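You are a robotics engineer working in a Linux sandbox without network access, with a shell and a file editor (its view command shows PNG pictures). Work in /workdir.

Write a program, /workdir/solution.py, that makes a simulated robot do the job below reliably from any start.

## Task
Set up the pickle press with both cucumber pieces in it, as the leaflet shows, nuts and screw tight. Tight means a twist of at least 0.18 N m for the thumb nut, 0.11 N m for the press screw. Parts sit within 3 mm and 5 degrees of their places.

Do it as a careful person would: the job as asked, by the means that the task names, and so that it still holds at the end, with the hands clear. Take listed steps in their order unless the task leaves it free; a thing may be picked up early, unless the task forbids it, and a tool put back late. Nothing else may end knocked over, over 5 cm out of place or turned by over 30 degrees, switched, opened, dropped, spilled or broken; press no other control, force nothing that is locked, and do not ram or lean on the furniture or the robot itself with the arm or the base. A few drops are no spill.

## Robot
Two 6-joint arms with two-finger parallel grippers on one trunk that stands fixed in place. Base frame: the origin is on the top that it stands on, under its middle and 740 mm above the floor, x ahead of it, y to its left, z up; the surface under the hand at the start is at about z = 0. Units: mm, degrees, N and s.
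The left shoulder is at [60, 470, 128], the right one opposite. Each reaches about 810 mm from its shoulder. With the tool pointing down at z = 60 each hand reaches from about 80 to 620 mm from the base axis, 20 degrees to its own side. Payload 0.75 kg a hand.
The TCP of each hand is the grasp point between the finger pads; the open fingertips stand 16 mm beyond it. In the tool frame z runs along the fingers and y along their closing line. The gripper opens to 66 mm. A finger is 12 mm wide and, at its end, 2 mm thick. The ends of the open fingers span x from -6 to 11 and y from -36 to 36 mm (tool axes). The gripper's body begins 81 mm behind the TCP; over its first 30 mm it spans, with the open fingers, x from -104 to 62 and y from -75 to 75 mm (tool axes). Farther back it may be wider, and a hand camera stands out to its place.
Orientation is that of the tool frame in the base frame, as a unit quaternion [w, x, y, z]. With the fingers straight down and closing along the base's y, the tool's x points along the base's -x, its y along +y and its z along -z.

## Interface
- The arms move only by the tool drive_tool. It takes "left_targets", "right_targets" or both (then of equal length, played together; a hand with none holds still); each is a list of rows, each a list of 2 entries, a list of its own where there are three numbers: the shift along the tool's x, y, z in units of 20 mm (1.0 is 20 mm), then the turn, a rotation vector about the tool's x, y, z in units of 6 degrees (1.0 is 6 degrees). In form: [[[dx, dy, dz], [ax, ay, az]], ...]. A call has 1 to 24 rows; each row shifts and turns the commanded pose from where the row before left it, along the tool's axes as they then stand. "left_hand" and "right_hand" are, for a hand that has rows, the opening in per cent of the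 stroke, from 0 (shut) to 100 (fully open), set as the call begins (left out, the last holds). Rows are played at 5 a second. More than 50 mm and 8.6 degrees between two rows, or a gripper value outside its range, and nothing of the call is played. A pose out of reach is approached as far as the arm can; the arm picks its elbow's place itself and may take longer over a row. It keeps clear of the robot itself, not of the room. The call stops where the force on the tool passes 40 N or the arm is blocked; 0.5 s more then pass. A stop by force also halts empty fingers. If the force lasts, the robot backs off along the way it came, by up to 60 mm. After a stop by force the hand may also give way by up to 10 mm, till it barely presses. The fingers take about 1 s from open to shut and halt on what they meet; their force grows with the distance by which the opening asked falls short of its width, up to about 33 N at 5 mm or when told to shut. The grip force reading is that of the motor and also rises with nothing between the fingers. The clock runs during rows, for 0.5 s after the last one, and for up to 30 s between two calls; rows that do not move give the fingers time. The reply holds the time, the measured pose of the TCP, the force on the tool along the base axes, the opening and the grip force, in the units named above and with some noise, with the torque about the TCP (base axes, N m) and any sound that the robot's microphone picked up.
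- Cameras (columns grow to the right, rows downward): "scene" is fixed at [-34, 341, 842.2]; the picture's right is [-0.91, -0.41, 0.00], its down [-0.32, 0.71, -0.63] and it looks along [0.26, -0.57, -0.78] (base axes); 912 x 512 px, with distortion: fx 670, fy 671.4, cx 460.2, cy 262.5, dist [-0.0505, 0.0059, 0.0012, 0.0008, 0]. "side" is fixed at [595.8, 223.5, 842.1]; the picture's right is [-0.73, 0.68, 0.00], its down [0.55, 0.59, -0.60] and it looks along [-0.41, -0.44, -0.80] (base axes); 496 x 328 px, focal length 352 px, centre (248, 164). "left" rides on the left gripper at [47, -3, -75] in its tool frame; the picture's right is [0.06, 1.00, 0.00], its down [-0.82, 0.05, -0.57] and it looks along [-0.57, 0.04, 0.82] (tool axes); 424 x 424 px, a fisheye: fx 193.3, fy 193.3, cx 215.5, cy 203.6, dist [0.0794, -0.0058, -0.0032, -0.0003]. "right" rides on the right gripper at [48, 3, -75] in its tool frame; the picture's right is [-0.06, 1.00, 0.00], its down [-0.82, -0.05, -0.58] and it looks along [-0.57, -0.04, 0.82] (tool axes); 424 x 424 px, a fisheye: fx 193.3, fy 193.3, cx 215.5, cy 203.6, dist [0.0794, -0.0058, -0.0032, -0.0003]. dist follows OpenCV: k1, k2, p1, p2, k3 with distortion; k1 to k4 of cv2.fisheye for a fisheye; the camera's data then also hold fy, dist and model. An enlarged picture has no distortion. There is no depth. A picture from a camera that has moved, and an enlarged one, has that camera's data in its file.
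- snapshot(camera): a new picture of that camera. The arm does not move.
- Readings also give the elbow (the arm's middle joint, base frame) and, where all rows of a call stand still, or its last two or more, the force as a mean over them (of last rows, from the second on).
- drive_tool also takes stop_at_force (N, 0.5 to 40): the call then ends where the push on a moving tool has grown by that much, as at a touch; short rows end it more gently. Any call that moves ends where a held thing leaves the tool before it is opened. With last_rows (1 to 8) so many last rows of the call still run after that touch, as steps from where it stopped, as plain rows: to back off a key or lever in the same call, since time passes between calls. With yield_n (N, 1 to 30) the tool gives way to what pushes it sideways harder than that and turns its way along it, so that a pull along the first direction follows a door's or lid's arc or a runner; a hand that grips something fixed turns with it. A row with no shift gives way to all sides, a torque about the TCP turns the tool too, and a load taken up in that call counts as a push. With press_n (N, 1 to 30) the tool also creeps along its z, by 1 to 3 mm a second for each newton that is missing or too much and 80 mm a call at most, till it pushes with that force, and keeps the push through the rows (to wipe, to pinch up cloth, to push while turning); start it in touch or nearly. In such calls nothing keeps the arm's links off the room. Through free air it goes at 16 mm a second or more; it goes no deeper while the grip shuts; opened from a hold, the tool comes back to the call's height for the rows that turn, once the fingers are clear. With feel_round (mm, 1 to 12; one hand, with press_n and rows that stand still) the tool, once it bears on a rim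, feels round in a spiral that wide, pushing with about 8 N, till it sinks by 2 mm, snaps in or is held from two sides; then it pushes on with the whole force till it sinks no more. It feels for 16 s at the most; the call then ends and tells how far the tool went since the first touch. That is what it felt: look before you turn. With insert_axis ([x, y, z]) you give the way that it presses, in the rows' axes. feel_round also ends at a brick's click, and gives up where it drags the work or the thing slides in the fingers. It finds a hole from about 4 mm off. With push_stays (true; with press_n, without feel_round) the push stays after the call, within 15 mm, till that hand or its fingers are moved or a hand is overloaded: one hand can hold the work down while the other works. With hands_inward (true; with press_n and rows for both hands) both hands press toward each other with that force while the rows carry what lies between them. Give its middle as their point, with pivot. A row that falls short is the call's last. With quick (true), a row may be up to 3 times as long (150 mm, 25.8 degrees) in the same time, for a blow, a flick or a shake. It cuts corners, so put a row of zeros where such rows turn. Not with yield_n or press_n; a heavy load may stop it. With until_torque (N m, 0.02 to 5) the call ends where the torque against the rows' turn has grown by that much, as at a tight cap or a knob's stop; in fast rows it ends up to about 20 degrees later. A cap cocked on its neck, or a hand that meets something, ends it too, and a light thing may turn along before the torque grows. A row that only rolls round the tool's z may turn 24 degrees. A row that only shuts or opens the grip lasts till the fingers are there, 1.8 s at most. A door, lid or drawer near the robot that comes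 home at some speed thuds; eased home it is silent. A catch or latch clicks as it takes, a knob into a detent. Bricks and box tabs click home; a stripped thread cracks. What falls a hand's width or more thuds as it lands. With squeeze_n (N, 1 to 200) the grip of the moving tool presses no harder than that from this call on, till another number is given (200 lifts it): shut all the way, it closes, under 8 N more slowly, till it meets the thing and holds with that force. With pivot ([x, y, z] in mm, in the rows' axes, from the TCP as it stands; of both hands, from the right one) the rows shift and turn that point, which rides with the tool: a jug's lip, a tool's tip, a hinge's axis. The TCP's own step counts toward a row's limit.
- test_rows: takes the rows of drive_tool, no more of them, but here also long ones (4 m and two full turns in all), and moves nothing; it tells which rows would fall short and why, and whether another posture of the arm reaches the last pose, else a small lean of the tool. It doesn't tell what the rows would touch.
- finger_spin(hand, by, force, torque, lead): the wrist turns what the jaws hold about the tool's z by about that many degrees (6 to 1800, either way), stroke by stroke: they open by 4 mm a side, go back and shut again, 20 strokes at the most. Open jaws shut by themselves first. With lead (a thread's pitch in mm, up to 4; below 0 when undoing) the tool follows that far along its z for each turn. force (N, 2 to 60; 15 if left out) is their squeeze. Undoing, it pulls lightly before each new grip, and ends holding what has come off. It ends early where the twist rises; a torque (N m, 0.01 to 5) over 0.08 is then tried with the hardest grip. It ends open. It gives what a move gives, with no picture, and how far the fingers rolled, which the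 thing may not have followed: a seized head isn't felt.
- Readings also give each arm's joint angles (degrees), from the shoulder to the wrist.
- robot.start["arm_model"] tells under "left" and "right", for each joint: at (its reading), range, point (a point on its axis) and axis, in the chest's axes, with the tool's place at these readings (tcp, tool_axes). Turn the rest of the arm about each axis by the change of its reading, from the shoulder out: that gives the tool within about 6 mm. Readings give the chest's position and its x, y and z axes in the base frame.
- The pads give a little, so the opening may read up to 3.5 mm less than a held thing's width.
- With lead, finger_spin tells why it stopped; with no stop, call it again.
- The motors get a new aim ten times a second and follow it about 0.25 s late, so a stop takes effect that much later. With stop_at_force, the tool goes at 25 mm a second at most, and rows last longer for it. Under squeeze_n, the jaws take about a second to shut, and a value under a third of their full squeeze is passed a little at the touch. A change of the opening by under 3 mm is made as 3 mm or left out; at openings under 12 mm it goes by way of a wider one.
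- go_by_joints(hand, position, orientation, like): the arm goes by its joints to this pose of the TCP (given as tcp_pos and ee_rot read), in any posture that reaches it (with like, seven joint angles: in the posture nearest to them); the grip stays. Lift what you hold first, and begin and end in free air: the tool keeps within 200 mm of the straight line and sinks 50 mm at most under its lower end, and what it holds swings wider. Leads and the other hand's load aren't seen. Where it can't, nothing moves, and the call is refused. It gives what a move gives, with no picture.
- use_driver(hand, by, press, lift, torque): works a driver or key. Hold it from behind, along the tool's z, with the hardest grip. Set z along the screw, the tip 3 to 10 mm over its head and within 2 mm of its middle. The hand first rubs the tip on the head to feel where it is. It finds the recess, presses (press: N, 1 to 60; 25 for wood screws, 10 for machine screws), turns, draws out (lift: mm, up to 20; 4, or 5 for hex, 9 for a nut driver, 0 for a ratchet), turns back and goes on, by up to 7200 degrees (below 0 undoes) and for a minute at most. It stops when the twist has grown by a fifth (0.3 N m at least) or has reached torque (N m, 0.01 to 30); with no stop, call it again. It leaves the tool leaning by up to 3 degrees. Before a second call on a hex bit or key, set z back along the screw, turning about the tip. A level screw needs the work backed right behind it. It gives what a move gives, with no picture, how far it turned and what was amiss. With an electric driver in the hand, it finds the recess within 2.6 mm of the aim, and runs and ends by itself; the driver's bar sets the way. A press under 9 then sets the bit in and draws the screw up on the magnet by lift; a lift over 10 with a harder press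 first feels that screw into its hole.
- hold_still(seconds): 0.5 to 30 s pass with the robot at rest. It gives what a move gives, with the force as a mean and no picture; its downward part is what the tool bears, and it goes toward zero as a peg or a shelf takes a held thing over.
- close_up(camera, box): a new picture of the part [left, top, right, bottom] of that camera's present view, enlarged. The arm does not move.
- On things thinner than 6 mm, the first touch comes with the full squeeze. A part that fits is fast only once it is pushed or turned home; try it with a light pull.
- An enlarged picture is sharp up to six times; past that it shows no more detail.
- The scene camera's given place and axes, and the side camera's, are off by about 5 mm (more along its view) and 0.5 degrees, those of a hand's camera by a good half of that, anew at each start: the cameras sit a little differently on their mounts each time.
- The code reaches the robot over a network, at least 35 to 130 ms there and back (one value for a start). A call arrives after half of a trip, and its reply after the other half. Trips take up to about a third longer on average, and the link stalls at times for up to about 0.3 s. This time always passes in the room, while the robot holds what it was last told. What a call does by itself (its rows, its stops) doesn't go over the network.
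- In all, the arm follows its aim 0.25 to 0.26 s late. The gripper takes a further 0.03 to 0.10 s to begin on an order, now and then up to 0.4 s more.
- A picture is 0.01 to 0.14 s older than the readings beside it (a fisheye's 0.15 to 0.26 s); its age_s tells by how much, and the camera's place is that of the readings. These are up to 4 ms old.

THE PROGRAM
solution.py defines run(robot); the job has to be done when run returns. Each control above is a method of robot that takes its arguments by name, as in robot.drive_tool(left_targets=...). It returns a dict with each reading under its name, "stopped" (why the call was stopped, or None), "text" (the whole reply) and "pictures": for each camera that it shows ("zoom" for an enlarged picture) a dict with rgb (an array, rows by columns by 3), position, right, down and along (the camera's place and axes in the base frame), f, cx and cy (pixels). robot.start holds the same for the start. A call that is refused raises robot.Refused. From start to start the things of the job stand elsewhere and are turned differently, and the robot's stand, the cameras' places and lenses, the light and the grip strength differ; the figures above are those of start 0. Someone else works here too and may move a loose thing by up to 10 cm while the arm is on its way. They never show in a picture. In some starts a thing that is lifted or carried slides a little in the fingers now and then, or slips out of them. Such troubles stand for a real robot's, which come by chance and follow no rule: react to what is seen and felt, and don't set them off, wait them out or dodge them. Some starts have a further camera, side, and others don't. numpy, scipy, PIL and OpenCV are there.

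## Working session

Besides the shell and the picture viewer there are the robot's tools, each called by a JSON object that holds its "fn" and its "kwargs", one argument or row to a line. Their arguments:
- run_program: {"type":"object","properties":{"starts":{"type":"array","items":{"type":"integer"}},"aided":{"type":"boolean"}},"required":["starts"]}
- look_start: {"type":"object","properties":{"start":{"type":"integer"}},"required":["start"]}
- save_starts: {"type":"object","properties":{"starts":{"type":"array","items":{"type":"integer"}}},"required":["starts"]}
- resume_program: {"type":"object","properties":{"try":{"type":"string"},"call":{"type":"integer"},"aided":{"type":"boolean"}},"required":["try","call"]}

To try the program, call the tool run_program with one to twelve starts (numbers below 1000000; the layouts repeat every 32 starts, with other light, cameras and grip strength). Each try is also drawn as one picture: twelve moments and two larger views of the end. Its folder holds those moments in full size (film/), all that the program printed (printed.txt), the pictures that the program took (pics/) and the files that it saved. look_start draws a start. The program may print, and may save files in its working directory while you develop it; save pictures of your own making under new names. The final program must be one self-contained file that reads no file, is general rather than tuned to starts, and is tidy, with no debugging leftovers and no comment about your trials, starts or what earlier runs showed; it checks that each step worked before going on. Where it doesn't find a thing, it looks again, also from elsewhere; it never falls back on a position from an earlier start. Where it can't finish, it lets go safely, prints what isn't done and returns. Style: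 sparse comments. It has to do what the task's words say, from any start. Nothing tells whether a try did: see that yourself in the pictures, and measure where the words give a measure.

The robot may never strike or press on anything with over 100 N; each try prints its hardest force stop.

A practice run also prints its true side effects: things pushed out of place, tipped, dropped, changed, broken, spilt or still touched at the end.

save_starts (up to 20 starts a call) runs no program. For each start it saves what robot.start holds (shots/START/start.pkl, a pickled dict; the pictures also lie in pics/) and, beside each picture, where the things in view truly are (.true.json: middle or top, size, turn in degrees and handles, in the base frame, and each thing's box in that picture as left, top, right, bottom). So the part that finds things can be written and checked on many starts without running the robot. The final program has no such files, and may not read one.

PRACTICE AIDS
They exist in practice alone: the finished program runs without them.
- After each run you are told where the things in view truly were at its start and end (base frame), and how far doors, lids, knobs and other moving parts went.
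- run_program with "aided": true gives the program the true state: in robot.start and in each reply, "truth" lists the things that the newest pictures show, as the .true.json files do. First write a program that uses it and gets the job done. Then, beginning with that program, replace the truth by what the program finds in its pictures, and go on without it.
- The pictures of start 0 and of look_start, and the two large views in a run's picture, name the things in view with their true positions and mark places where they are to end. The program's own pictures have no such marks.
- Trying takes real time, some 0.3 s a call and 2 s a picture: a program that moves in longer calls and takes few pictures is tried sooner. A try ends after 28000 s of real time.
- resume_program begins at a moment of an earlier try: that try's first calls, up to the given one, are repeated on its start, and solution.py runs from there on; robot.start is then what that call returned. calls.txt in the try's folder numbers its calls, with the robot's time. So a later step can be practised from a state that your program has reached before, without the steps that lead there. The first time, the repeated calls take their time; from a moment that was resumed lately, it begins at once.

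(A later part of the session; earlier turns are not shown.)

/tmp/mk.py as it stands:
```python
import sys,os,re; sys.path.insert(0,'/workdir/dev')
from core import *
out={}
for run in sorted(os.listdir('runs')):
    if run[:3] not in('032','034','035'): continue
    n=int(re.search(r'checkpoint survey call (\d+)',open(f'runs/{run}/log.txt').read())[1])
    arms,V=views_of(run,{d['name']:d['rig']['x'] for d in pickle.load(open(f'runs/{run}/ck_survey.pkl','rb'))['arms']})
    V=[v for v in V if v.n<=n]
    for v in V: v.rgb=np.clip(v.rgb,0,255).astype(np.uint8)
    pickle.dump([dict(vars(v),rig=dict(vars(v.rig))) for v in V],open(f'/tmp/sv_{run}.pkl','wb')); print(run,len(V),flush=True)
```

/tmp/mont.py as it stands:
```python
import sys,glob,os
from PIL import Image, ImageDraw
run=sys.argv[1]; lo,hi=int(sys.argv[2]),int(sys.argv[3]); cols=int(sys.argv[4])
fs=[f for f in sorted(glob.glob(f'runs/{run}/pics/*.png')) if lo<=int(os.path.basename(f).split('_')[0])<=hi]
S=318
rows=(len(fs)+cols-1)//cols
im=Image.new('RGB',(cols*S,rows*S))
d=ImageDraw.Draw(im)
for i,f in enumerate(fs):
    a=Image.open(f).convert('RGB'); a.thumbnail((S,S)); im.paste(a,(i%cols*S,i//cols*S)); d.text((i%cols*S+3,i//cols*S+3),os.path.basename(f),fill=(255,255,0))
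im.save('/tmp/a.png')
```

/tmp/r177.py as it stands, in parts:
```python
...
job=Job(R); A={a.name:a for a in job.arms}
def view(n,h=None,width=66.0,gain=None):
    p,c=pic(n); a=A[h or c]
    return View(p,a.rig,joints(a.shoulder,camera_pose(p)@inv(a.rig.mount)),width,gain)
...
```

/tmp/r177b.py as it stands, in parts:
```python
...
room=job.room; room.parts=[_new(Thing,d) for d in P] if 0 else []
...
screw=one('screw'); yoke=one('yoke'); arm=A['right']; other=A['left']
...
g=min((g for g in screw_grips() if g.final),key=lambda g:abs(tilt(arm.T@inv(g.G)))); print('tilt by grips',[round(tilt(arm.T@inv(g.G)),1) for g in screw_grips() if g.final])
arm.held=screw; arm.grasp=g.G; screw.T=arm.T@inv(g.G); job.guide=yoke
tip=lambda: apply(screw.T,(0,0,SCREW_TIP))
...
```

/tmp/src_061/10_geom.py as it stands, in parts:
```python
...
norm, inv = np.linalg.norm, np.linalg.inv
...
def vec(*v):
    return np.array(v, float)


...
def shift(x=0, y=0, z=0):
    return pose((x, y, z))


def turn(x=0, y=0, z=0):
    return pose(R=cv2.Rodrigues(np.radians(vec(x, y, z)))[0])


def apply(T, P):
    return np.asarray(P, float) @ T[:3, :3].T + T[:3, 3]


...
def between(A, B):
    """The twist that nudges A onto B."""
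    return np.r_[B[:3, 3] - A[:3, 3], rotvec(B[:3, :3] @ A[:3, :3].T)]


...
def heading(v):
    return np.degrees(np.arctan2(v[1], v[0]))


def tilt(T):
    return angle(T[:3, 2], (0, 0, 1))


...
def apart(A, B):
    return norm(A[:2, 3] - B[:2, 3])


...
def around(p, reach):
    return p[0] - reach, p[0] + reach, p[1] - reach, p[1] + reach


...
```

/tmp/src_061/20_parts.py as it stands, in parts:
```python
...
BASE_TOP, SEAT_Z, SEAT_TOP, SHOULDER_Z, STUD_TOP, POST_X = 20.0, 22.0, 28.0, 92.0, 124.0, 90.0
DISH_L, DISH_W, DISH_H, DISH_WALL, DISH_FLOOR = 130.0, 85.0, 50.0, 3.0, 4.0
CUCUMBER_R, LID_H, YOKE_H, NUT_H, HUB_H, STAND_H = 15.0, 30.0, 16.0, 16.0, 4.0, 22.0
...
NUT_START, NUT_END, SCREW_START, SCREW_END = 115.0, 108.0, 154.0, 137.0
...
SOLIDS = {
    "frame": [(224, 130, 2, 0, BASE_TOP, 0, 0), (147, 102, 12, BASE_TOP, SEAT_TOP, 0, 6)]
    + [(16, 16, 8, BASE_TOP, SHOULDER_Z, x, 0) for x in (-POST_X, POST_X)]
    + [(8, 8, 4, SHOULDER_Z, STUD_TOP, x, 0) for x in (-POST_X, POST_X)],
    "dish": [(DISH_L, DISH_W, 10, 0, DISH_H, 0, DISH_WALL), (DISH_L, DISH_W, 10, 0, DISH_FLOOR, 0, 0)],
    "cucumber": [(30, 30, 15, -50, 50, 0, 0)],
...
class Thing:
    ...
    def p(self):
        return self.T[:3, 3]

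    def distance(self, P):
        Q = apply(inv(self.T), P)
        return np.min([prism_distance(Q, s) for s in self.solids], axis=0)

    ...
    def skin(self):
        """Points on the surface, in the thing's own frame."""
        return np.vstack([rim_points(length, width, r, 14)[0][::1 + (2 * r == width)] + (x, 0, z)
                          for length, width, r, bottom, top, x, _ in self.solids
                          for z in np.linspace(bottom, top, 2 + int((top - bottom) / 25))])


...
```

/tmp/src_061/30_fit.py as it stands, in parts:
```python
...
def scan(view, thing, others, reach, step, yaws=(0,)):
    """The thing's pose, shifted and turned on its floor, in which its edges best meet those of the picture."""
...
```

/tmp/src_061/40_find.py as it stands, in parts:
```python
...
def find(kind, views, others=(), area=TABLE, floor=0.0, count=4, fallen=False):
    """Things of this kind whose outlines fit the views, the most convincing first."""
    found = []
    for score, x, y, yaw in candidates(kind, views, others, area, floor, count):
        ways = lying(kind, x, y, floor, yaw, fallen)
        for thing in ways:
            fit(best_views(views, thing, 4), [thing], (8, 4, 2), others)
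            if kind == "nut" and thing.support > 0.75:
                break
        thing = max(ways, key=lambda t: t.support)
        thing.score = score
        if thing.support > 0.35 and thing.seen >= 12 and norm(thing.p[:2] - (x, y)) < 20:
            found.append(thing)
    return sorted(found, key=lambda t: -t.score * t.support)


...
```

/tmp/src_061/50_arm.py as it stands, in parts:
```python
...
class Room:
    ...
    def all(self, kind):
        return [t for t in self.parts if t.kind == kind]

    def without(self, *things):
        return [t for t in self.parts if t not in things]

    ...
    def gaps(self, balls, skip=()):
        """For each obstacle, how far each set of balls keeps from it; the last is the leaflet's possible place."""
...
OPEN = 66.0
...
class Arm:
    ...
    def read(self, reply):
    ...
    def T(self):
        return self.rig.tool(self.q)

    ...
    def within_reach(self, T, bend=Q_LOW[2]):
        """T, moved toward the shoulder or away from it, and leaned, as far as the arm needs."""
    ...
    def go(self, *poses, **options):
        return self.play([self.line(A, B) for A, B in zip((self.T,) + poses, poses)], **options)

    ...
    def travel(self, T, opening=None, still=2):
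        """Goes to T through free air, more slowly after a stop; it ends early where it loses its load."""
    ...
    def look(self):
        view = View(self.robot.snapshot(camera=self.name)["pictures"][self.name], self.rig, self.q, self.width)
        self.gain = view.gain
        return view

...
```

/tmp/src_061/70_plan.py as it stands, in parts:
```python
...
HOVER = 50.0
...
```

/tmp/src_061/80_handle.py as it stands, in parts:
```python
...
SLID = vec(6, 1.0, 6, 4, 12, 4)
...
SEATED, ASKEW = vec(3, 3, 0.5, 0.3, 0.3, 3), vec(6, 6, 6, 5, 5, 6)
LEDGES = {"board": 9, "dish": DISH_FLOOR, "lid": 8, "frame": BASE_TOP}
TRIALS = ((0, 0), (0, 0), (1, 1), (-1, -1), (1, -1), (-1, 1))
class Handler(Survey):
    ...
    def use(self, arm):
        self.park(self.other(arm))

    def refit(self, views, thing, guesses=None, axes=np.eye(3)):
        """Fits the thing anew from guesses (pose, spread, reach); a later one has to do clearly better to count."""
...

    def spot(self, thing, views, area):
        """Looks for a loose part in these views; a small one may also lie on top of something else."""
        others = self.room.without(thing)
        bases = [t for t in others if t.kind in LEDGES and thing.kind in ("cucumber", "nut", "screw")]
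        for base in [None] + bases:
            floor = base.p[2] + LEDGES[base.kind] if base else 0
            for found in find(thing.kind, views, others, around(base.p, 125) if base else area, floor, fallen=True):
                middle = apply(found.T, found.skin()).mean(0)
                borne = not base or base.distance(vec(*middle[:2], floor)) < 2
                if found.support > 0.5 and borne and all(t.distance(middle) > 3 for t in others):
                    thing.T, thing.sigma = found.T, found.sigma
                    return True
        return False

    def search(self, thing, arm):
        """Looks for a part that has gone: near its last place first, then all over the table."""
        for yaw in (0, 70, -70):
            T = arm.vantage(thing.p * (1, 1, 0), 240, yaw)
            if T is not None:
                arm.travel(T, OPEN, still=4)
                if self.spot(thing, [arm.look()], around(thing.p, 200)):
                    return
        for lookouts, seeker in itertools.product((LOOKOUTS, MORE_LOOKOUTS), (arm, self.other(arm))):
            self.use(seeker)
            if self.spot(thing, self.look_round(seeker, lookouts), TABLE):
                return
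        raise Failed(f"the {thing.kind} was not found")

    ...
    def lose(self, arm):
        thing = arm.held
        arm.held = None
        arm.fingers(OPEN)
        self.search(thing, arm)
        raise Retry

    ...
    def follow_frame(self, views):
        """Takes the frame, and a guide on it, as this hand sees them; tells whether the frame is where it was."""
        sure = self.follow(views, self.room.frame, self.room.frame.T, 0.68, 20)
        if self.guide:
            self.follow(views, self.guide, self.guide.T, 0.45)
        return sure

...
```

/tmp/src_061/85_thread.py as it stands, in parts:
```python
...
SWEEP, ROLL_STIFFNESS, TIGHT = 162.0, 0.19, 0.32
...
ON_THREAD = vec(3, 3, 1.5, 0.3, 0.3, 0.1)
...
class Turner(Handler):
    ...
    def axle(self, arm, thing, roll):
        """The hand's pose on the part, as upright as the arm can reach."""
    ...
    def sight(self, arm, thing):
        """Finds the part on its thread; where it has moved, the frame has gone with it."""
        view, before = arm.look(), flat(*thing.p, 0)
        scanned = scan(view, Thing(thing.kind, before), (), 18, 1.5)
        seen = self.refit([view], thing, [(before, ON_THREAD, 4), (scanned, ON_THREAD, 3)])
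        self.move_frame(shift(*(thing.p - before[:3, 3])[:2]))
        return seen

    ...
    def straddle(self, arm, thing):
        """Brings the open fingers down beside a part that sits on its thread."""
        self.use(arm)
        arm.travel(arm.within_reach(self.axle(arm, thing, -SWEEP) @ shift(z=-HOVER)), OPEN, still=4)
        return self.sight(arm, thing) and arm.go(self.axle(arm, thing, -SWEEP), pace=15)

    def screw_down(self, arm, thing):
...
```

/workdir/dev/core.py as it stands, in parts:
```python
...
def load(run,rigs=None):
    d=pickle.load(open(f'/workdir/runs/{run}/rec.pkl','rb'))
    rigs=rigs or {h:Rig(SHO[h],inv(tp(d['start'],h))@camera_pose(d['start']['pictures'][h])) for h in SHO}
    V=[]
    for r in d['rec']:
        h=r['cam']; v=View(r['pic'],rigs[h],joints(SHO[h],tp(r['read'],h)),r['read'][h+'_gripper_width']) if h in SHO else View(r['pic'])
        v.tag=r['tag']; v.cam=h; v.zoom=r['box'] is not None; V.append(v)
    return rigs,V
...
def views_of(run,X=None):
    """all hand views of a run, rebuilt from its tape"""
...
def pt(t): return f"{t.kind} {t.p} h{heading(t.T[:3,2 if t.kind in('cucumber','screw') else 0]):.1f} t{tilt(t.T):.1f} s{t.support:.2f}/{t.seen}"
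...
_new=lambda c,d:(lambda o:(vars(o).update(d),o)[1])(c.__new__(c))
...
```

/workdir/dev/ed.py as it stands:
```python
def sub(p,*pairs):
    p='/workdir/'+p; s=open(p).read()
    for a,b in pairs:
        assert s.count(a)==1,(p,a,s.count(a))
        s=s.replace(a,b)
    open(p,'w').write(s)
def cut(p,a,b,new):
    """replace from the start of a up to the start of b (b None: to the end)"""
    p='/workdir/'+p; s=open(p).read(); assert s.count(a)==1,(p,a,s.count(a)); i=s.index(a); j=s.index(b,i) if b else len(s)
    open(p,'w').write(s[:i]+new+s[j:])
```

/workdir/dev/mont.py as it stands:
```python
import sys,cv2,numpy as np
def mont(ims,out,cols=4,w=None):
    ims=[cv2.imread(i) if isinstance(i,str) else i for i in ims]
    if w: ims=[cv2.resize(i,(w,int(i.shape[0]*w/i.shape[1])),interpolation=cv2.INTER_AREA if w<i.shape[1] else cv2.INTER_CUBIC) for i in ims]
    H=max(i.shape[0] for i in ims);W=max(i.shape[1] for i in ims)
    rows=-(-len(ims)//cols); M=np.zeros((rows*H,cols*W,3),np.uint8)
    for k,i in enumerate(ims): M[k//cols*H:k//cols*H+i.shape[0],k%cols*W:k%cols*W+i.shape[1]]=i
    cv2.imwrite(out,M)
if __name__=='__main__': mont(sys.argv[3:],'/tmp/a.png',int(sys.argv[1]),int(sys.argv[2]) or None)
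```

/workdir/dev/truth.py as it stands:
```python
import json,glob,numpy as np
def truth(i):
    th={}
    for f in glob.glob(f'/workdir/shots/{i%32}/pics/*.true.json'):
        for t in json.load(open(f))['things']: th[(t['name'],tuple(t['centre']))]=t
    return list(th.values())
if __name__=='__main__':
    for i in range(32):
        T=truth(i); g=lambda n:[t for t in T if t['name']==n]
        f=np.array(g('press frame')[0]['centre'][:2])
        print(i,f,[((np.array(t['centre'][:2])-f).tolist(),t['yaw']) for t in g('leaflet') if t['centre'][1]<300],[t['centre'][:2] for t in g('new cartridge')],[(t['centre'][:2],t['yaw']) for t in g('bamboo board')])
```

View /tmp/a.png

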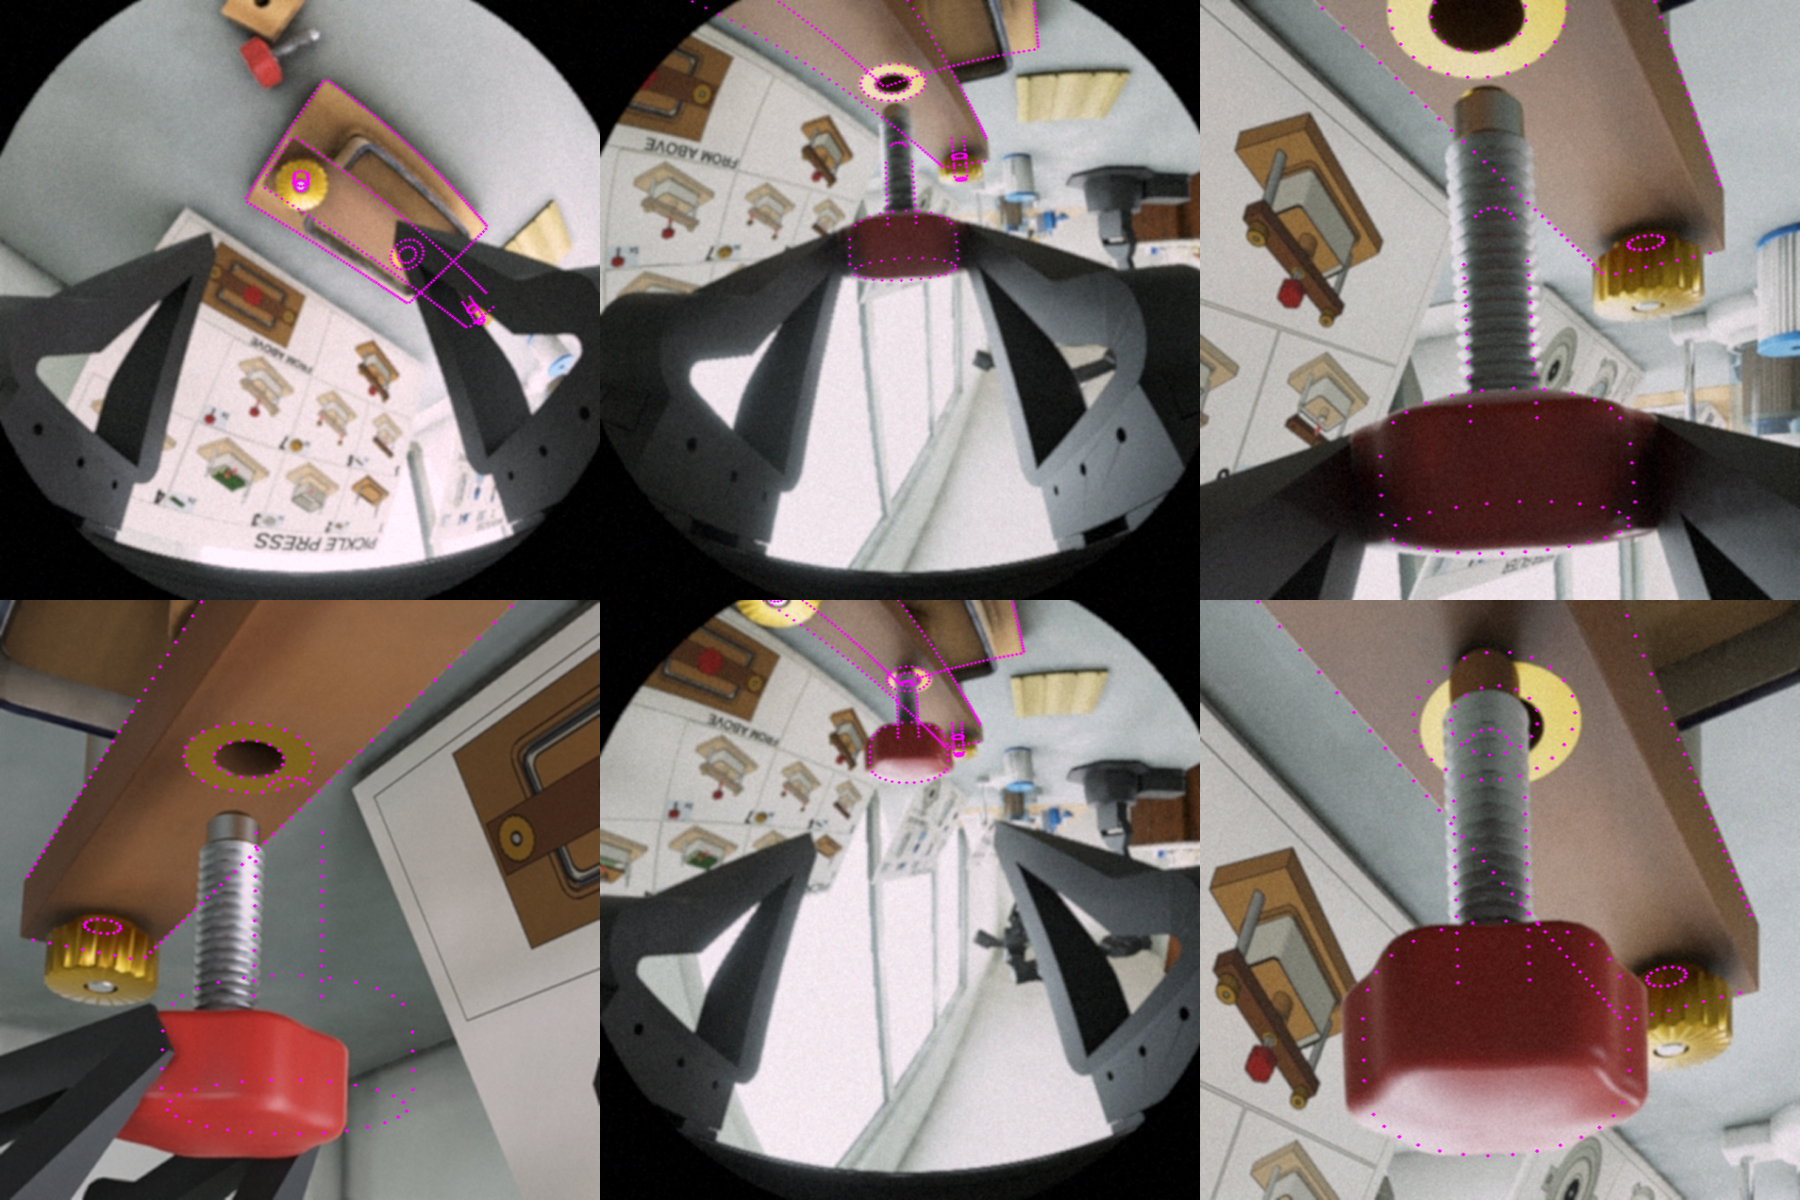

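```bash
cd /workdir; python3 - <<'E'
import glob,re
import numpy as np
rows=[]
for f in sorted(glob.glob('runs/0[456]*/log.txt')):
    L=open(f).read().splitlines()
    for i,l in enumerate(L):
        if 'witness #' in l:
            ins=[x for x in L[:i] if 'inspect #' in x][-1]
            pk=[x for x in L[:i] if 'picked #' in x]
            g=lambda s:np.array(re.search(r'off \[([^\]]*)\]',s).group(1).split(),float)
            sup=lambda s:re.search(r's(\d\.\d+)/(\d+)',s).group(0)
            rest=L[i+1:]
            j=next((k for k,x in enumerate(rest) if 'lower #' in x),None)
            low=rest[j].split('lower')[1][:70] if j is not None else ''
            sk=[x for x in rest[:j] if ' sink ' in x]
            ck=next((x for x in rest if 'check #' in x or 'witness' in x),'')
            rows.append((f.split('/')[1],g(ins),sup(ins),g(l),sup(l),low,ck.split('check')[1][:50] if 'check' in ck else 'again'))
np.set_printoptions(precision=1,suppress=True,linewidth=200)
print(len(rows))
S=np.array([float(r[4][1:5]) for r in rows]); print(np.percentile(S,[0,2,5,10,25,50,75]))
N=np.array([int(r[4][6:]) for r in rows]); print(np.percentile(N,[0,2,5,10,25,50,75]))
for r in rows:
    d=r[1]-r[3]
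    if float(r[4][1:5])<0.7 or np.abs(d[:3]).max()>5 or r[6]=='again' or np.abs(r[3][:3]).max()>7: print(r[0],r[1],r[2],r[3],r[4],r[6])
E
```

```text
82
[0.6 0.7 0.8 0.8 0.8 0.9 0.9]
[55.  57.  62.1 65.  70.  76.5 83. ]
049_start123 [ 4.6 -0.1 12.5  0.6  3.7 -0.3] s0.94/96 [ 4.5 -0.4 12.5  0.4  3.6  0.1] s0.95/94  #473 [-1.7  -0.34  0.58  0.05  0.06  0.  ]
053_start100020 [-5.3 -0.4 12.9 -0.3 23.5  1.2] s0.88/93 [-5.1  0.2 12.6  0.  17.5  0.4] s0.63/57 again
053_start100020 [-5.3 -0.1 13.  -0.  24.8  0.6] s0.86/90 [-5.3 -0.  12.6 -0.  26.1  0.7] s0.81/70 again
059_start151 [ 0.5  0.6  0.2  0.2 -1.3 -0.6] s0.82/75 [ 1.3  0.8 -1.4  0.2 -2.3 -1.2] s0.83/64 again
```

```bash
cd /workdir; cat > /tmp/e1.py <<'E'
from ed import *
sub('src/80_handle.py',
('LEDGES = {"board": 9, "dish": DISH_FLOOR, "lid": 8, "frame": BASE_TOP}','LEDGES = {"board": 9, "yoke": YOKE_H, "dish": DISH_FLOOR, "lid": 8, "frame": BASE_TOP}'),
('''        thing = arm.held
        pivoted = [(arm.T @ shift(z=4) @ turn(y=by) @ shift(z=-4) @ inv(arm.grasp), SLID, 10) for by in (0, -12, 12, -24, 24)]
''','''        thing = arm.held
        pivoted = [(arm.T @ shift(z=4) @ turn(y=by) @ shift(z=-4) @ inv(grasp), SLID, 10)
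                   for by in (0, -12, 12, -24, 24) for grasp in [arm.grasp] + [arm.grip.G] * (not firm)]
'''))
E
PYTHONPATH=dev python3 /tmp/e1.py; sed -i 's/^arm.held=screw; arm.grasp=g.G;/arm.held=screw; arm.grip=g; arm.grasp=g.G;/' /tmp/r177b.py
cat >> /tmp/r177b.py <<'E'
for n in (419,444,449,451,458):
    v=view(n); print(n,job.follow_frame([v]),pt(fr))
    if n==419:
        screw.T=yoke.T@shift(z=SCREW_START-SHOULDER_Z); before=screw.T
        print(job.refit([v],screw,[(before,ON_THREAD,4),(scan(v,Thing('screw',before),(),18,1.5),ON_THREAD,3)]),between(before,screw.T),pt(screw)); continue
    others=room.without(screw)
    for base in [None]+[t for t in others if t.kind in LEDGES]:
        floor=base.p[2]+LEDGES[base.kind] if base else 0
        for f in find('screw',[v],others,around(base.p,125) if base else around(yoke.p,200),floor,fallen=True):
            middle=apply(f.T,f.skin()).mean(0)
            print('   ',base and base.kind,pt(f),round(float(f.score),2),'borne',not base or base.distance(vec(*middle[:2],floor))<2,all(t.distance(middle)>3 for t in others))
E
python3 /tmp/r177b.py
```

```text
True frame [ 340.   -125.17    1.73] h92.8 t0.2 s0.99/161
tilt by grips [np.float64(0.9), np.float64(0.9), np.float64(0.9), np.float64(0.9)]
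prior screw [ 336.54 -130.48  173.52] h61.8 t0.9 s0.55/137 [ 336.14 -131.22  122.53]
True screw [ 345.33 -109.76  170.99] h-113.2 t15.3 s0.77/95 [350.66 -97.37 121.81]
True frame [ 339.67 -124.16   -0.05] h92.7 t0.1 s0.70/23 yoke [ 339.49 -124.06   91.95] h92.7 t0.1 s0.67/74 [ 339.46 -124.05  107.95]
left sees yoke [ 340.04 -124.38   90.2 ] h93.2 t0.1 s0.79/198
True screw [ 338.79 -126.57  170.23] h13.9 t1.5 s0.74/68 [ 337.52 -126.89  119.25]
False frame [ 339.92 -125.91   -0.35] h92.6 t0.1 s0.64/29 yoke [ 339.76 -125.81   91.65] h92.6 t0.1 s0.67/70 [ 339.73 -125.8   107.65]
True screw [ 341.18 -126.91  154.36] h150.3 t0.1 s0.56/60 [ 1.53 -1.17  0.71  0.01  0.    0.  ] [ 341.27 -126.96  103.36]
419 True frame [ 339.05 -124.89   -0.37] h93.0 t0.1 s0.86/134
True [ -2.23 -10.89   0.21  -0.     0.     0.  ] screw [ 336.74 -135.55  153.84] h108.2 t0.1 s0.72/21
444 True frame [ 339.28 -125.24   -0.09] h93.0 t0.1 s0.97/151
    None screw [ 493.51 -182.93    9.  ] h88.2 t180.0 s0.42/25 0.45 borne True True
    None screw [ 506.75 -170.01    9.01] h-175.6 t180.0 s0.47/28 0.33 borne True True
    None screw [ 493.23 -163.32    9.  ] h-41.4 t180.0 s0.37/22 0.27 borne True True
    frame screw [299.82 -33.89  40.87] h177.1 t89.9 s0.62/13 0.83 borne True True
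    frame screw [343.84 -32.64  28.91] h-158.0 t180.0 s0.57/12 0.41 borne True False
    board screw [303.42 -32.55  29.92] h70.7 t90.1 s0.86/12 0.88 borne False True
    board screw [332.7  -22.95  29.95] h-166.2 t68.1 s0.68/15 0.3 borne False True
    board screw [281.28 -29.98  29.92] h114.5 t68.0 s0.40/14 0.31 borne False True
    yoke screw [336.57 -59.58 128.61] h86.3 t67.1 s0.68/44 0.87 borne True True
    yoke screw [319.51 -62.14 128.87] h92.9 t89.8 s0.49/31 0.47 borne True True
    yoke screw [350.78 -60.93 128.97] h93.0 t90.0 s0.48/29 0.29 borne True True
    yoke screw [ 457.68 -156.35  116.91] h38.1 t180.0 s0.47/28 0.25 borne False True
    lid screw [323.01 -50.54  84.88] h76.4 t89.9 s0.75/18 0.79 borne False True
    lid screw [311.98 -52.29  72.91] h24.3 t180.0 s0.45/15 0.59 borne False True
    lid screw [348.63 -49.72  72.91] h-150.6 t180.0 s0.48/16 0.37 borne False True
    dish screw [307.68 -37.41  46.9 ] h-7.0 t67.9 s0.56/18 0.84 borne False True
449 True frame [ 339.69 -124.78   -0.16] h93.0 t0.1 s0.98/181
    None screw [ 496.73 -189.31   21.02] h-170.6 t90.1 s0.52/31 0.43 borne True True
    None screw [ 498.17 -161.77   21.05] h176.0 t89.8 s0.46/26 0.36 borne True True
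    None screw [ 510.71 -172.03   20.96] h106.0 t68.0 s0.61/35 0.23 borne True True
    frame screw [348.57 -31.29  40.83] h93.1 t89.9 s1.00/12 0.69 borne True True
    frame screw [321.82 -29.76  40.8 ] h176.7 t89.9 s0.52/13 0.36 borne True False
    frame screw [361.79 -35.48  28.84] h44.5 t180.0 s0.47/16 0.3 borne True True
    board screw [331.72 -28.2   29.93] h-99.1 t90.0 s1.00/13 0.98 borne False True
    board screw [321.36 -11.14  29.93] h170.6 t89.9 s0.79/19 0.3 borne False True
    yoke screw [336.92 -63.06 128.71] h90.3 t89.9 s0.73/47 0.94 borne True True
    yoke screw [321.4  -56.09 128.84] h-94.4 t68.0 s0.45/17 0.44 borne True False
    yoke screw [354.66 -63.1  128.94] h77.3 t89.9 s0.39/25 0.36 borne True True
    yoke screw [ 455.3  -161.53  128.78] h89.8 t90.0 s0.40/25 0.27 borne False True
    lid screw [323.47 -45.53  84.85] h-87.5 t89.9 s0.54/14 0.47 borne False True
    lid screw [356.45 -52.21  72.84] h6.6 t180.0 s0.38/13 0.5 borne False True
    lid screw [ 456.16 -165.56   84.89] h87.6 t90.3 s0.50/32 0.16 borne False True
    dish screw [323.71 -41.21  46.84] h180.0 t68.0 s0.72/13 0.57 borne False False
451 True frame [ 339.71 -124.99   -0.35] h93.0 t0.2 s0.98/165
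    None screw [ 498.35 -189.19   21.03] h-18.0 t89.7 s0.53/34 0.48 borne True True
    None screw [ 499.69 -160.94   21.01] h3.8 t90.1 s0.42/24 0.39 borne True True
    frame screw [350.9  -22.47  40.66] h-92.3 t89.9 s0.82/14 0.57 borne False True
    frame screw [316.49 -39.12  28.65] h-127.8 t180.0 s0.62/15 0.33 borne True True
    board screw [355.7 -13.5  29.9] h34.8 t90.0 s0.88/14 0.35 borne False True
    board screw [315.45 -33.42  17.94] h-98.2 t180.0 s0.70/16 0.43 borne False True
    yoke screw [337.   -63.29 128.62] h-88.8 t89.9 s0.82/31 0.91 borne True True
    yoke screw [325.29 -47.92 116.65] h-174.5 t180.0 s0.39/13 0.49 borne True True
    yoke screw [325.56 -65.15 128.57] h93.6 t90.0 s0.48/30 0.4 borne True True
    lid screw [328.32 -48.87  84.68] h-9.1 t68.5 s0.67/24 0.44 borne False True
    dish screw [316.97 -41.79  34.65] h-140.4 t180.0 s0.62/15 0.33 borne False True
458 True frame [ 338.36 -125.13   -0.23] h93.1 t0.2 s1.00/77
    yoke screw [352.93 -58.77 128.77] h-3.9 t90.1 s0.65/13 0.53 borne True True
    yoke screw [335.52 -61.56 128.76] h-76.1 t90.1 s1.00/12 0.2 borne True True
    yoke screw [367.75 -62.74 116.77] h119.9 t180.0 s0.45/24 0.26 borne False True
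    lid screw [326.77 -36.79  84.76] h143.6 t68.0 s0.61/14 0.42 borne False False
```

```bash
cd /workdir; cat > /tmp/e2.py <<'E'
from ed import *
cut('src/80_handle.py','    def spot(','    def search(','''    def spot(self, thing, views, area):
        """Looks for a loose part; a small one may lie on something else, and one view cannot tell it from its print."""
        others, small, finds = self.room.without(thing), thing.kind in ("cucumber", "nut", "screw"), []
        for base in [None] + [t for t in others if small and t.kind in LEDGES]:
            floor = base.p[2] + LEDGES[base.kind] if base else 0
            for found in find(thing.kind, views, others, around(base.p, 125) if base else area, floor, fallen=True):
                middle = apply(found.T, found.skin()).mean(0)
                borne = not base or base.distance(vec(*middle[:2], floor)) < 2
                printed = small and len(views) == 1 and middle[0] > self.room.leaflet()
                if found.support > 0.5 and borne and not printed and all(t.distance(middle) > 3 for t in others):
                    finds.append(found)
        if finds:
            best = max(finds, key=lambda t: t.score * t.support * t.seen)
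            thing.T, thing.sigma = best.T, best.sigma
        return bool(finds)

''')
sub('src/40_find.py',('thing = max(ways, key=lambda t: t.support)','thing = max(ways, key=lambda t: t.support * (t.seen if kind == "screw" else 1))'))
E
grep -n "def cut" -A6 dev/ed.py; ls /tmp/sv_*.pkl | wc -l; grep -h "spot #" runs/0[3456]*/log.txt | awk '{print $(NF>0?0:0)}' | grep -o "\(True\|False\) [a-z]*" | sort | uniq -c
```

```text
7:def cut(p,a,b,new):
8-    """replace from the start of a up to the start of b (b None: to the end)"""
9-    p='/workdir/'+p; s=open(p).read(); assert s.count(a)==1,(p,a,s.count(a)); i=s.index(a); j=s.index(b,i) if b else len(s)
10-    open(p,'w').write(s[:i]+new+s[j:])
24
      6 False cucumber
      1 False dish
     15 False nut
      3 False screw
     21 True cucumber
     10 True dish
     10 True lid
     23 True nut
     15 True screw
      5 True yoke
```

```bash
cd /workdir; python3 - <<'E'
import sys; sys.path.insert(0,'dev')
from truth import truth
import numpy as np
for i in range(32):
    T=truth(i); fr=[t for t in T if t['name']=='press frame'][0]['centre']
    lf=[t for t in T if t['name']=='leaflet']
    sm=[(t['name'][:8],round(t['centre'][0]-fr[0]),round(t['centre'][1]-fr[1])) for t in T if t['name'] in('thumb nut','press screw','cucumber piece') and t['centre'][0]-fr[0]>60]
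    print(i,fr[:2],[(round(l['centre'][0]-fr[0]),round(l['centre'][1]-fr[1]),l['centre'][2],l.get('yaw'),l.get('size')) for l in lf if abs(l['centre'][1]-fr[1])<300],sm)
E
```

```text
0 [395.0, -170.0] [(187, 10, 133.0, -92.0, [420.0, 193.0, 265.0])] []
1 [295.0, -70.0] [(222, 8, 133.0, -91.0, [420.0, 193.0, 265.0])] []
2 [345.0, -70.0] [(204, 84, 133.0, -86.0, [420.0, 193.0, 265.0])] []
3 [345.0, -70.0] [(207, -42, 133.0, -90.0, [420.0, 193.0, 265.0])] []
4 [395.0, -70.0] [(219, 0, 133.0, -90.0, [420.0, 193.0, 265.0])] []
5 [395.0, -120.0] [(214, 69, 133.0, -92.0, [420.0, 193.0, 265.0])] []
6 [345.0, -120.0] [(202, -72, 133.0, -95.0, [420.0, 193.0, 265.0])] []
7 [345.0, -70.0] [(215, 16, 133.0, -90.0, [420.0, 193.0, 265.0])] []
8 [345.0, -70.0] [(210, 17, 133.0, -90.0, [420.0, 193.0, 265.0])] []
9 [345.0, -170.0] [(218, -2, 133.0, -89.0, [420.0, 193.0, 265.0])] []
10 [345.0, -70.0] [(201, -57, 133.0, -88.0, [420.0, 193.0, 265.0])] []
11 [395.0, -170.0] [] [('thumb nu', 85, -302)]
12 [395.0, -120.0] [(199, -21, 133.0, -92.0, [420.0, 193.0, 265.0])] []
13 [345.0, -70.0] [(209, 33, 133.0, -93.0, [420.0, 193.0, 265.0])] []
14 [345.0, -70.0] [(219, 0, 133.0, -90.0, [420.0, 193.0, 265.0])] []
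15 [345.0, -70.0] [(222, 51, 133.0, -89.0, [420.0, 193.0, 265.0])] []
16 [345.0, -120.0] [(219, 1, 133.0, -90.0, [420.0, 193.0, 265.0])] []
17 [345.0, -120.0] [(214, 52, 133.0, -91.0, [420.0, 193.0, 265.0])] []
18 [395.0, -70.0] [(194, 33, 133.0, -89.0, [420.0, 193.0, 265.0])] []
19 [345.0, -70.0] [(218, -50, 133.0, -88.0, [420.0, 193.0, 265.0])] []
20 [395.0, -70.0] [(207, 11, 133.0, -89.0, [420.0, 193.0, 265.0])] []
21 [345.0, -70.0] [(203, 56, 133.0, -84.0, [420.0, 193.0, 265.0])] []
22 [395.0, -70.0] [(197, -90, 133.0, -91.0, [420.0, 193.0, 265.0])] []
23 [395.0, -120.0] [(219, 0, 133.0, -90.0, [420.0, 193.0, 265.0])] []
24 [395.0, -120.0] [(219, 0, 133.0, -90.0, [420.0, 193.0, 265.0])] []
25 [345.0, -70.0] [(226, -21, 133.0, -90.0, [420.0, 193.0, 265.0])] []
26 [395.0, -120.0] [(219, 0, 133.0, -90.0, [420.0, 193.0, 265.0])] []
27 [345.0, -120.0] [(215, 21, 133.0, -93.0, [420.0, 193.0, 265.0])] []
28 [345.0, -70.0] [(223, -2, 133.0, -91.0, [420.0, 193.0, 265.0])] [('thumb nu', 111, -287)]
29 [395.0, -120.0] [(219, 0, 133.0, -90.0, [420.0, 193.0, 265.0])] []
30 [395.0, -120.0] [(200, 77, 133.0, -92.0, [420.0, 193.0, 265.0])] []
31 [395.0, -120.0] [(188, -42, 133.0, -90.0, [420.0, 193.0, 265.0])] []
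```

```bash
cd /workdir; sed -i 's/printed = small and len(views) == 1 and middle\[0\] > self.room.leaflet()/printed = small and len(views) == 1 and self.room.gaps(np.r_[middle, 0][None])[-1] < 0/' /tmp/e2.py; PYTHONPATH=dev python3 /tmp/e2.py
cat > /tmp/regspot.py <<'E'
import sys; sys.path.insert(0,'/workdir/dev')
from core import *
from core import _new
import re,os
OLD={}
for f in sorted(glob.glob('/tmp/src_061/*.py')): exec(compile(open(f).read(),f,'exec'),OLD)
for f in sorted(glob.glob('runs/0[3456]*/log.txt')):
    L=open(f).read().splitlines(); run=f.split('/')[1]
    S=[(i,re.search(r'spot #(\d+) (\w+) (\w+) \[([^\]]*)\] h(\S+) t(\S+)',l)) for i,l in enumerate(L) if 'spot #' in l]
    S=[(i,m) for i,m in S if m and m.group(3) in('cucumber','nut','screw') and m.group(2)=='True']
    if not S: continue
    try: arms,V=views_of(run)
    except Exception as e: print(run,'no views',e); continue
    for i,m in S:
        ck=[re.search(r'checkpoint (\w+)',l).group(1) for l in L[:i] if '== checkpoint' in l]
        if not ck: continue
        n,kind,p=int(m.group(1)),m.group(3),np.array(m.group(4).split(),float)
        v=[v for v in V if v.n<=n and not v.zoom][-1]; out=[]
        for G in (OLD,globals()):
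            st=pickle.load(open(f'/workdir/runs/{run}/ck_{ck[-1]}.pkl','rb'))
            job=G['Job'].__new__(G['Job']); job.room=room=G['Room'](); job.guide=None
            room.parts=[_new(G['Thing'],dict(d,solids=SOLIDS[d['kind']])) for d in st['parts']]; room.frame=room.all('frame')[0]; job.placed=[room.parts[k] for k in st['placed']]
            job.follow_frame([v])
            t=min(room.all(kind),key=lambda t:norm(t.p-p)+1000*(t in job.placed)); t0=time.time()
            r=job.spot(t,[v],around(p,150)); out.append((r,t.T,time.time()-t0))
        same=out[0][0]==out[1][0] and norm(out[0][1]-out[1][1])<0.5
        d=lambda T:f'{T[:3,3]} h{heading(T[:3,2]):.0f} t{tilt(T):.0f}'
        print(run,n,kind,p,'h',m.group(5),'t',m.group(6),f'{out[1][2]:.1f}s',('same '+str(out[0][0])+f' {norm(out[0][1][:3,3]-p):.1f}') if same else f'DIFF {out[0][0]} {d(out[0][1])} -> {out[1][0]} {d(out[1][1])}',flush=True)
E
python3 /tmp/regspot.py
```

```text
032_start64 243 nut [ 202.12 -394.03   -0.  ] h 0.0 t 0.0 0.1s same True 0.0
032_start65 411 screw [148.36 -15.18  20.98] h 80.6 t 67.6 0.7s same True 0.4
032_start65 496 screw [162.35 -45.29  21.18] h 87.2 t 90.4 1.4s same True 0.3
034_start70 102 cucumber [119.25  77.59  14.79] h 73.8 t 93.1 0.4s same True 0.8
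034_start70 183 nut [ 147.21 -213.25   -0.  ] h 0.6 t 0.0 0.1s same True 0.0
034_start70 779 screw [  92.47 -325.74   21.04] h -64.2 t 90.2 0.7s same True 0.0
034_start70 797 screw [ 125.1  -281.71   21.24] h -31.0 t 90.7 0.7s same True 0.3
034_start70 828 screw [ 429.9  -114.61    9.  ] h -29.1 t 180.0 2.0s DIFF True [ 429.96 -114.61    9.  ] h-28 t180 -> False [  82.93 -327.7    20.83] h-54 t89
034_start71 114 cucumber [319.39 -33.45  15.21] h 76.1 t 89.7 0.5s same False 276.1
034_start71 128 cucumber [321.25 -33.31  19.99] h 73.8 t 86.9 0.6s same False 275.5
034_start71 131 cucumber [321.38 -32.94  19.23] h 74.1 t 86.3 0.6s same False 275.1
034_start71 145 cucumber [307.53 -17.16  16.39] h 76.5 t 88.9 0.6s same True 19.7
034_start71 148 cucumber [306.35 -17.94  13.8 ] h 76.0 t 87.4 0.6s same True 27.5
034_start72 244 nut [ 241.48 -430.94   -0.  ] h -1.8 t 0.0 0.1s same True 0.0
035_start79 197 nut [249.22 -50.73  -0.  ] h -0.0 t 0.0 0.6s same True 0.0
035_start81 191 nut [ 238.05 -227.49    0.  ] h 0.0 t 0.0 0.8s same True 0.0
035_start81 201 nut [ 237.52 -231.11   -0.  ] h -9.8 t 0.0 0.5s same True 0.0
039_start88 369 screw [  88.37 -113.38    9.  ] h -152.1 t 180.0 0.7s same True 0.0
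039_start88 396 screw [ 72.55 -83.33  20.97] h -80.9 t 68.1 0.6s same False 63.9
039_start88 400 screw [ 71.91 -83.37  20.61] h 90.4 t 89.3 0.7s same True 0.0
043_start108 122 cucumber [135.46 121.07  13.53] h 90.4 t 92.9 0.4s same True 5.3
046_start111 82 cucumber [71.8  26.92 12.41] h 92.7 t 87.9 0.5s same True 5.0
046_start112 105 cucumber [ 86.75 275.43  12.1 ] h 5.7 t 90.0 0.6s same True 0.0
046_start112 300 nut [ 282.24 -453.32   -0.  ] h -3.9 t 0.0 0.1s same True 0.0
046_start117 232 nut [ 251.   -450.01   -0.  ] h -3.4 t 0.0 0.1s same True 0.0
046_start118 302 nut [274.5   20.63  13.  ] h -173.7 t 90.0 0.2s same True 17.7
046_start118 331 nut [242.91 -14.32  -0.  ] h 3.7 t 0.0 0.5s same True 0.1
046_start122 74 cucumber [146.74 140.09  14.64] h 61.9 t 84.6 0.5s same True 1.5
049_start123 328 nut [ 145.75 -205.09   -0.  ] h 2.9 t 0.0 0.2s same True 0.0
049_start126 386 screw [ 376.06 -350.84    9.  ] h 44.4 t 180.0 0.7s same True 0.0
049_start128 71 cucumber [133.03 -93.34  11.03] h 132.5 t 91.9 0.6s same True 11.4
049_start129 139 cucumber [290.32 -72.09  37.38] h 88.7 t 89.7 0.5s DIFF True [257.33 -66.96  38.9 ] h88 t90 -> True [257.61 -66.62  41.62] h88 t89
049_start132 227 nut [ 272.13 -116.7    12.99] h -162.5 t 90.0 0.2s same True 0.1
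049_start132 239 nut [292.94 -66.52  -0.  ] h -10.0 t 0.0 0.5s same True 0.1
049_start134 294 nut [ 192.64 -247.21    0.01] h 2.6 t 0.0 0.1s same True 0.0
049_start140 128 cucumber [246.34 141.2   17.21] h 90.0 t 95.4 0.5s same True 0.1
051_start135 105 cucumber [101.53  51.07  13.55] h 166.1 t 90.6 0.5s same True 0.0
051_start136 270 nut [ 297.05 -443.37   -0.  ] h 0.1 t 0.0 0.1s same True 0.0
051_start144 217 nut [ 293.62 -524.85    0.  ] h -0.3 t 0.0 0.0s same True 0.0
051_start145 97 cucumber [117.35 175.42  16.57] h 65.9 t 86.3 0.5s same True 0.0
051_start145 332 nut [252.04 -17.18  -0.  ] h -3.6 t 0.0 1.8s same True 0.1
053_start100020 210 nut [ 208.46 -338.95   -0.  ] h -5.1 t 0.0 0.1s same True 0.0
053_start100020 462 screw [169.98 -52.61  20.63] h -13.0 t 89.7 0.7s same True 2.6
053_start100020 525 screw [298.78  -0.38  21.2 ] h 60.2 t 90.5 1.7s same True 0.3
053_start400023 400 screw [ 384.64 -351.75   20.96] h 58.9 t 90.7 0.7s same True 0.0
053_start500024 396 screw [172.81 -51.75  20.99] h 134.1 t 68.5 0.7s same True 0.0
053_start700026 100 cucumber [204.01 212.2   13.1 ] h 177.6 t 89.0 0.5s same True 0.2
053_start800027 109 cucumber [225.25  66.55  15.67] h 91.7 t 93.8 0.6s same True 0.1
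059_start150 183 nut [ 200.07 -238.41   -0.  ] h 2.7 t 0.0 0.0s same True 0.0
059_start151 402 screw [ 391.14 -358.51   21.15] h 60.1 t 90.7 0.7s same True 0.1
059_start154 125 cucumber [195.79 130.57  13.35] h 3.7 t 90.5 0.4s same True 0.0
059_start159 81 cucumber [ 228.46 -183.88   14.91] h 112.2 t 91.2 0.5s same True 0.0
060_start160 263 nut [ 232.27 -412.89    0.  ] h -0.1 t 0.0 0.1s same True 0.0
060_start161 379 screw [ 88.73 -59.56  20.94] h 127.9 t 90.0 0.7s same True 0.0
060_start163 114 cucumber [349.88 117.48  12.33] h 168.5 t 89.1 0.6s same True 0.1
060_start163 205 nut [ 100.37 -343.14    0.  ] h -0.0 t 0.0 0.1s same True 0.0
060_start168 80 cucumber [  96.86 -102.31   15.97] h 51.1 t 90.3 0.4s same True 0.0
```

```bash
cd /workdir; cat > /tmp/e3.py <<'E'
from ed import *
sub('src/80_handle.py',
('printed = small and len(views) == 1 and self.room.gaps(np.r_[middle, 0][None])[-1] < 0','printed = small and len(views) == 1 and middle[0] > self.room.home[0] + 115'),
('''"""Looks for a loose part; a small one may lie on something else, and one view cannot tell it from its print."""''',
 '''"""Looks for a loose part. A small one may lie on something else; one view may take the leaflet's print for it."""'''))
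sub('src/85_thread.py',
('''        """Brings the open fingers down beside a part that sits on its thread."""
        self.use(arm)
        arm.travel(arm.within_reach(self.axle(arm, thing, -SWEEP) @ shift(z=-HOVER)), OPEN, still=4)
        return self.sight(arm, thing) and arm.go(self.axle(arm, thing, -SWEEP), pace=15)
''','''        """Brings the open fingers down beside a part; tells whether it sits on its thread."""
        self.use(arm)
        arm.travel(arm.within_reach(self.axle(arm, thing, -SWEEP) @ shift(z=-HOVER)), OPEN, still=4)
        seen, before = self.sight(arm, thing), self.room.frame.T
        self.follow_frame([arm.look()])
        astray = apart(before, self.room.frame.T) > ASTRAY
        return seen and not astray and arm.go(self.axle(arm, thing, -SWEEP), pace=15)
'''))
E
sed -i 's/room.frame=room.all(.frame.)\[0\]; job.placed/room.frame=room.all("frame")[0]; room.home=room.frame.p.copy(); job.placed/' /tmp/regspot.py
python3 - <<'E'
import glob,re
import numpy as np
# offsets reported by check for nuts and screws
out={'nut':[],'screw':[]}
for f in sorted(glob.glob('/workdir/runs/0[456]*/log.txt')):
    L=open(f).read().splitlines()
    for i,l in enumerate(L):
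        if 'check #' in l:
            k=re.search(r'refit #\d+ \w+ (\w+)',L[i-1])
            if k and k.group(1) in out: out[k.group(1)].append((f.split('/')[3],np.array(re.search(r'\[([^\]]*)\]$',l).group(1).split(),float)))
for k,v in out.items():
    n=np.array([np.hypot(*x[1][:2]) for x in v]); print(k,len(v),np.percentile(n,[50,90,97,99,100]).round(1)); print([(x[0],x[1].round(1).tolist()) for x,m in zip(v,n) if m>3.5])
E
```

```text
nut 328 [0.4 0.8 1.  1.3 2.1]
[]
screw 205 [1.4 2.6 3.2 4.2 5.7]
[('046_start117', [-3.6, -0.9, -0.3, -0.0, 0.0, 0.0]), ('059_start150', [-5.6, -1.3, 2.6, -0.1, 1.0, -0.7]), ('061_start113', [2.5, -3.5, 1.7, -0.6, -0.1, 0.7]), ('061_start148', [-3.5, 2.7, 1.0, 0.0, 0.0, -0.0])]
```

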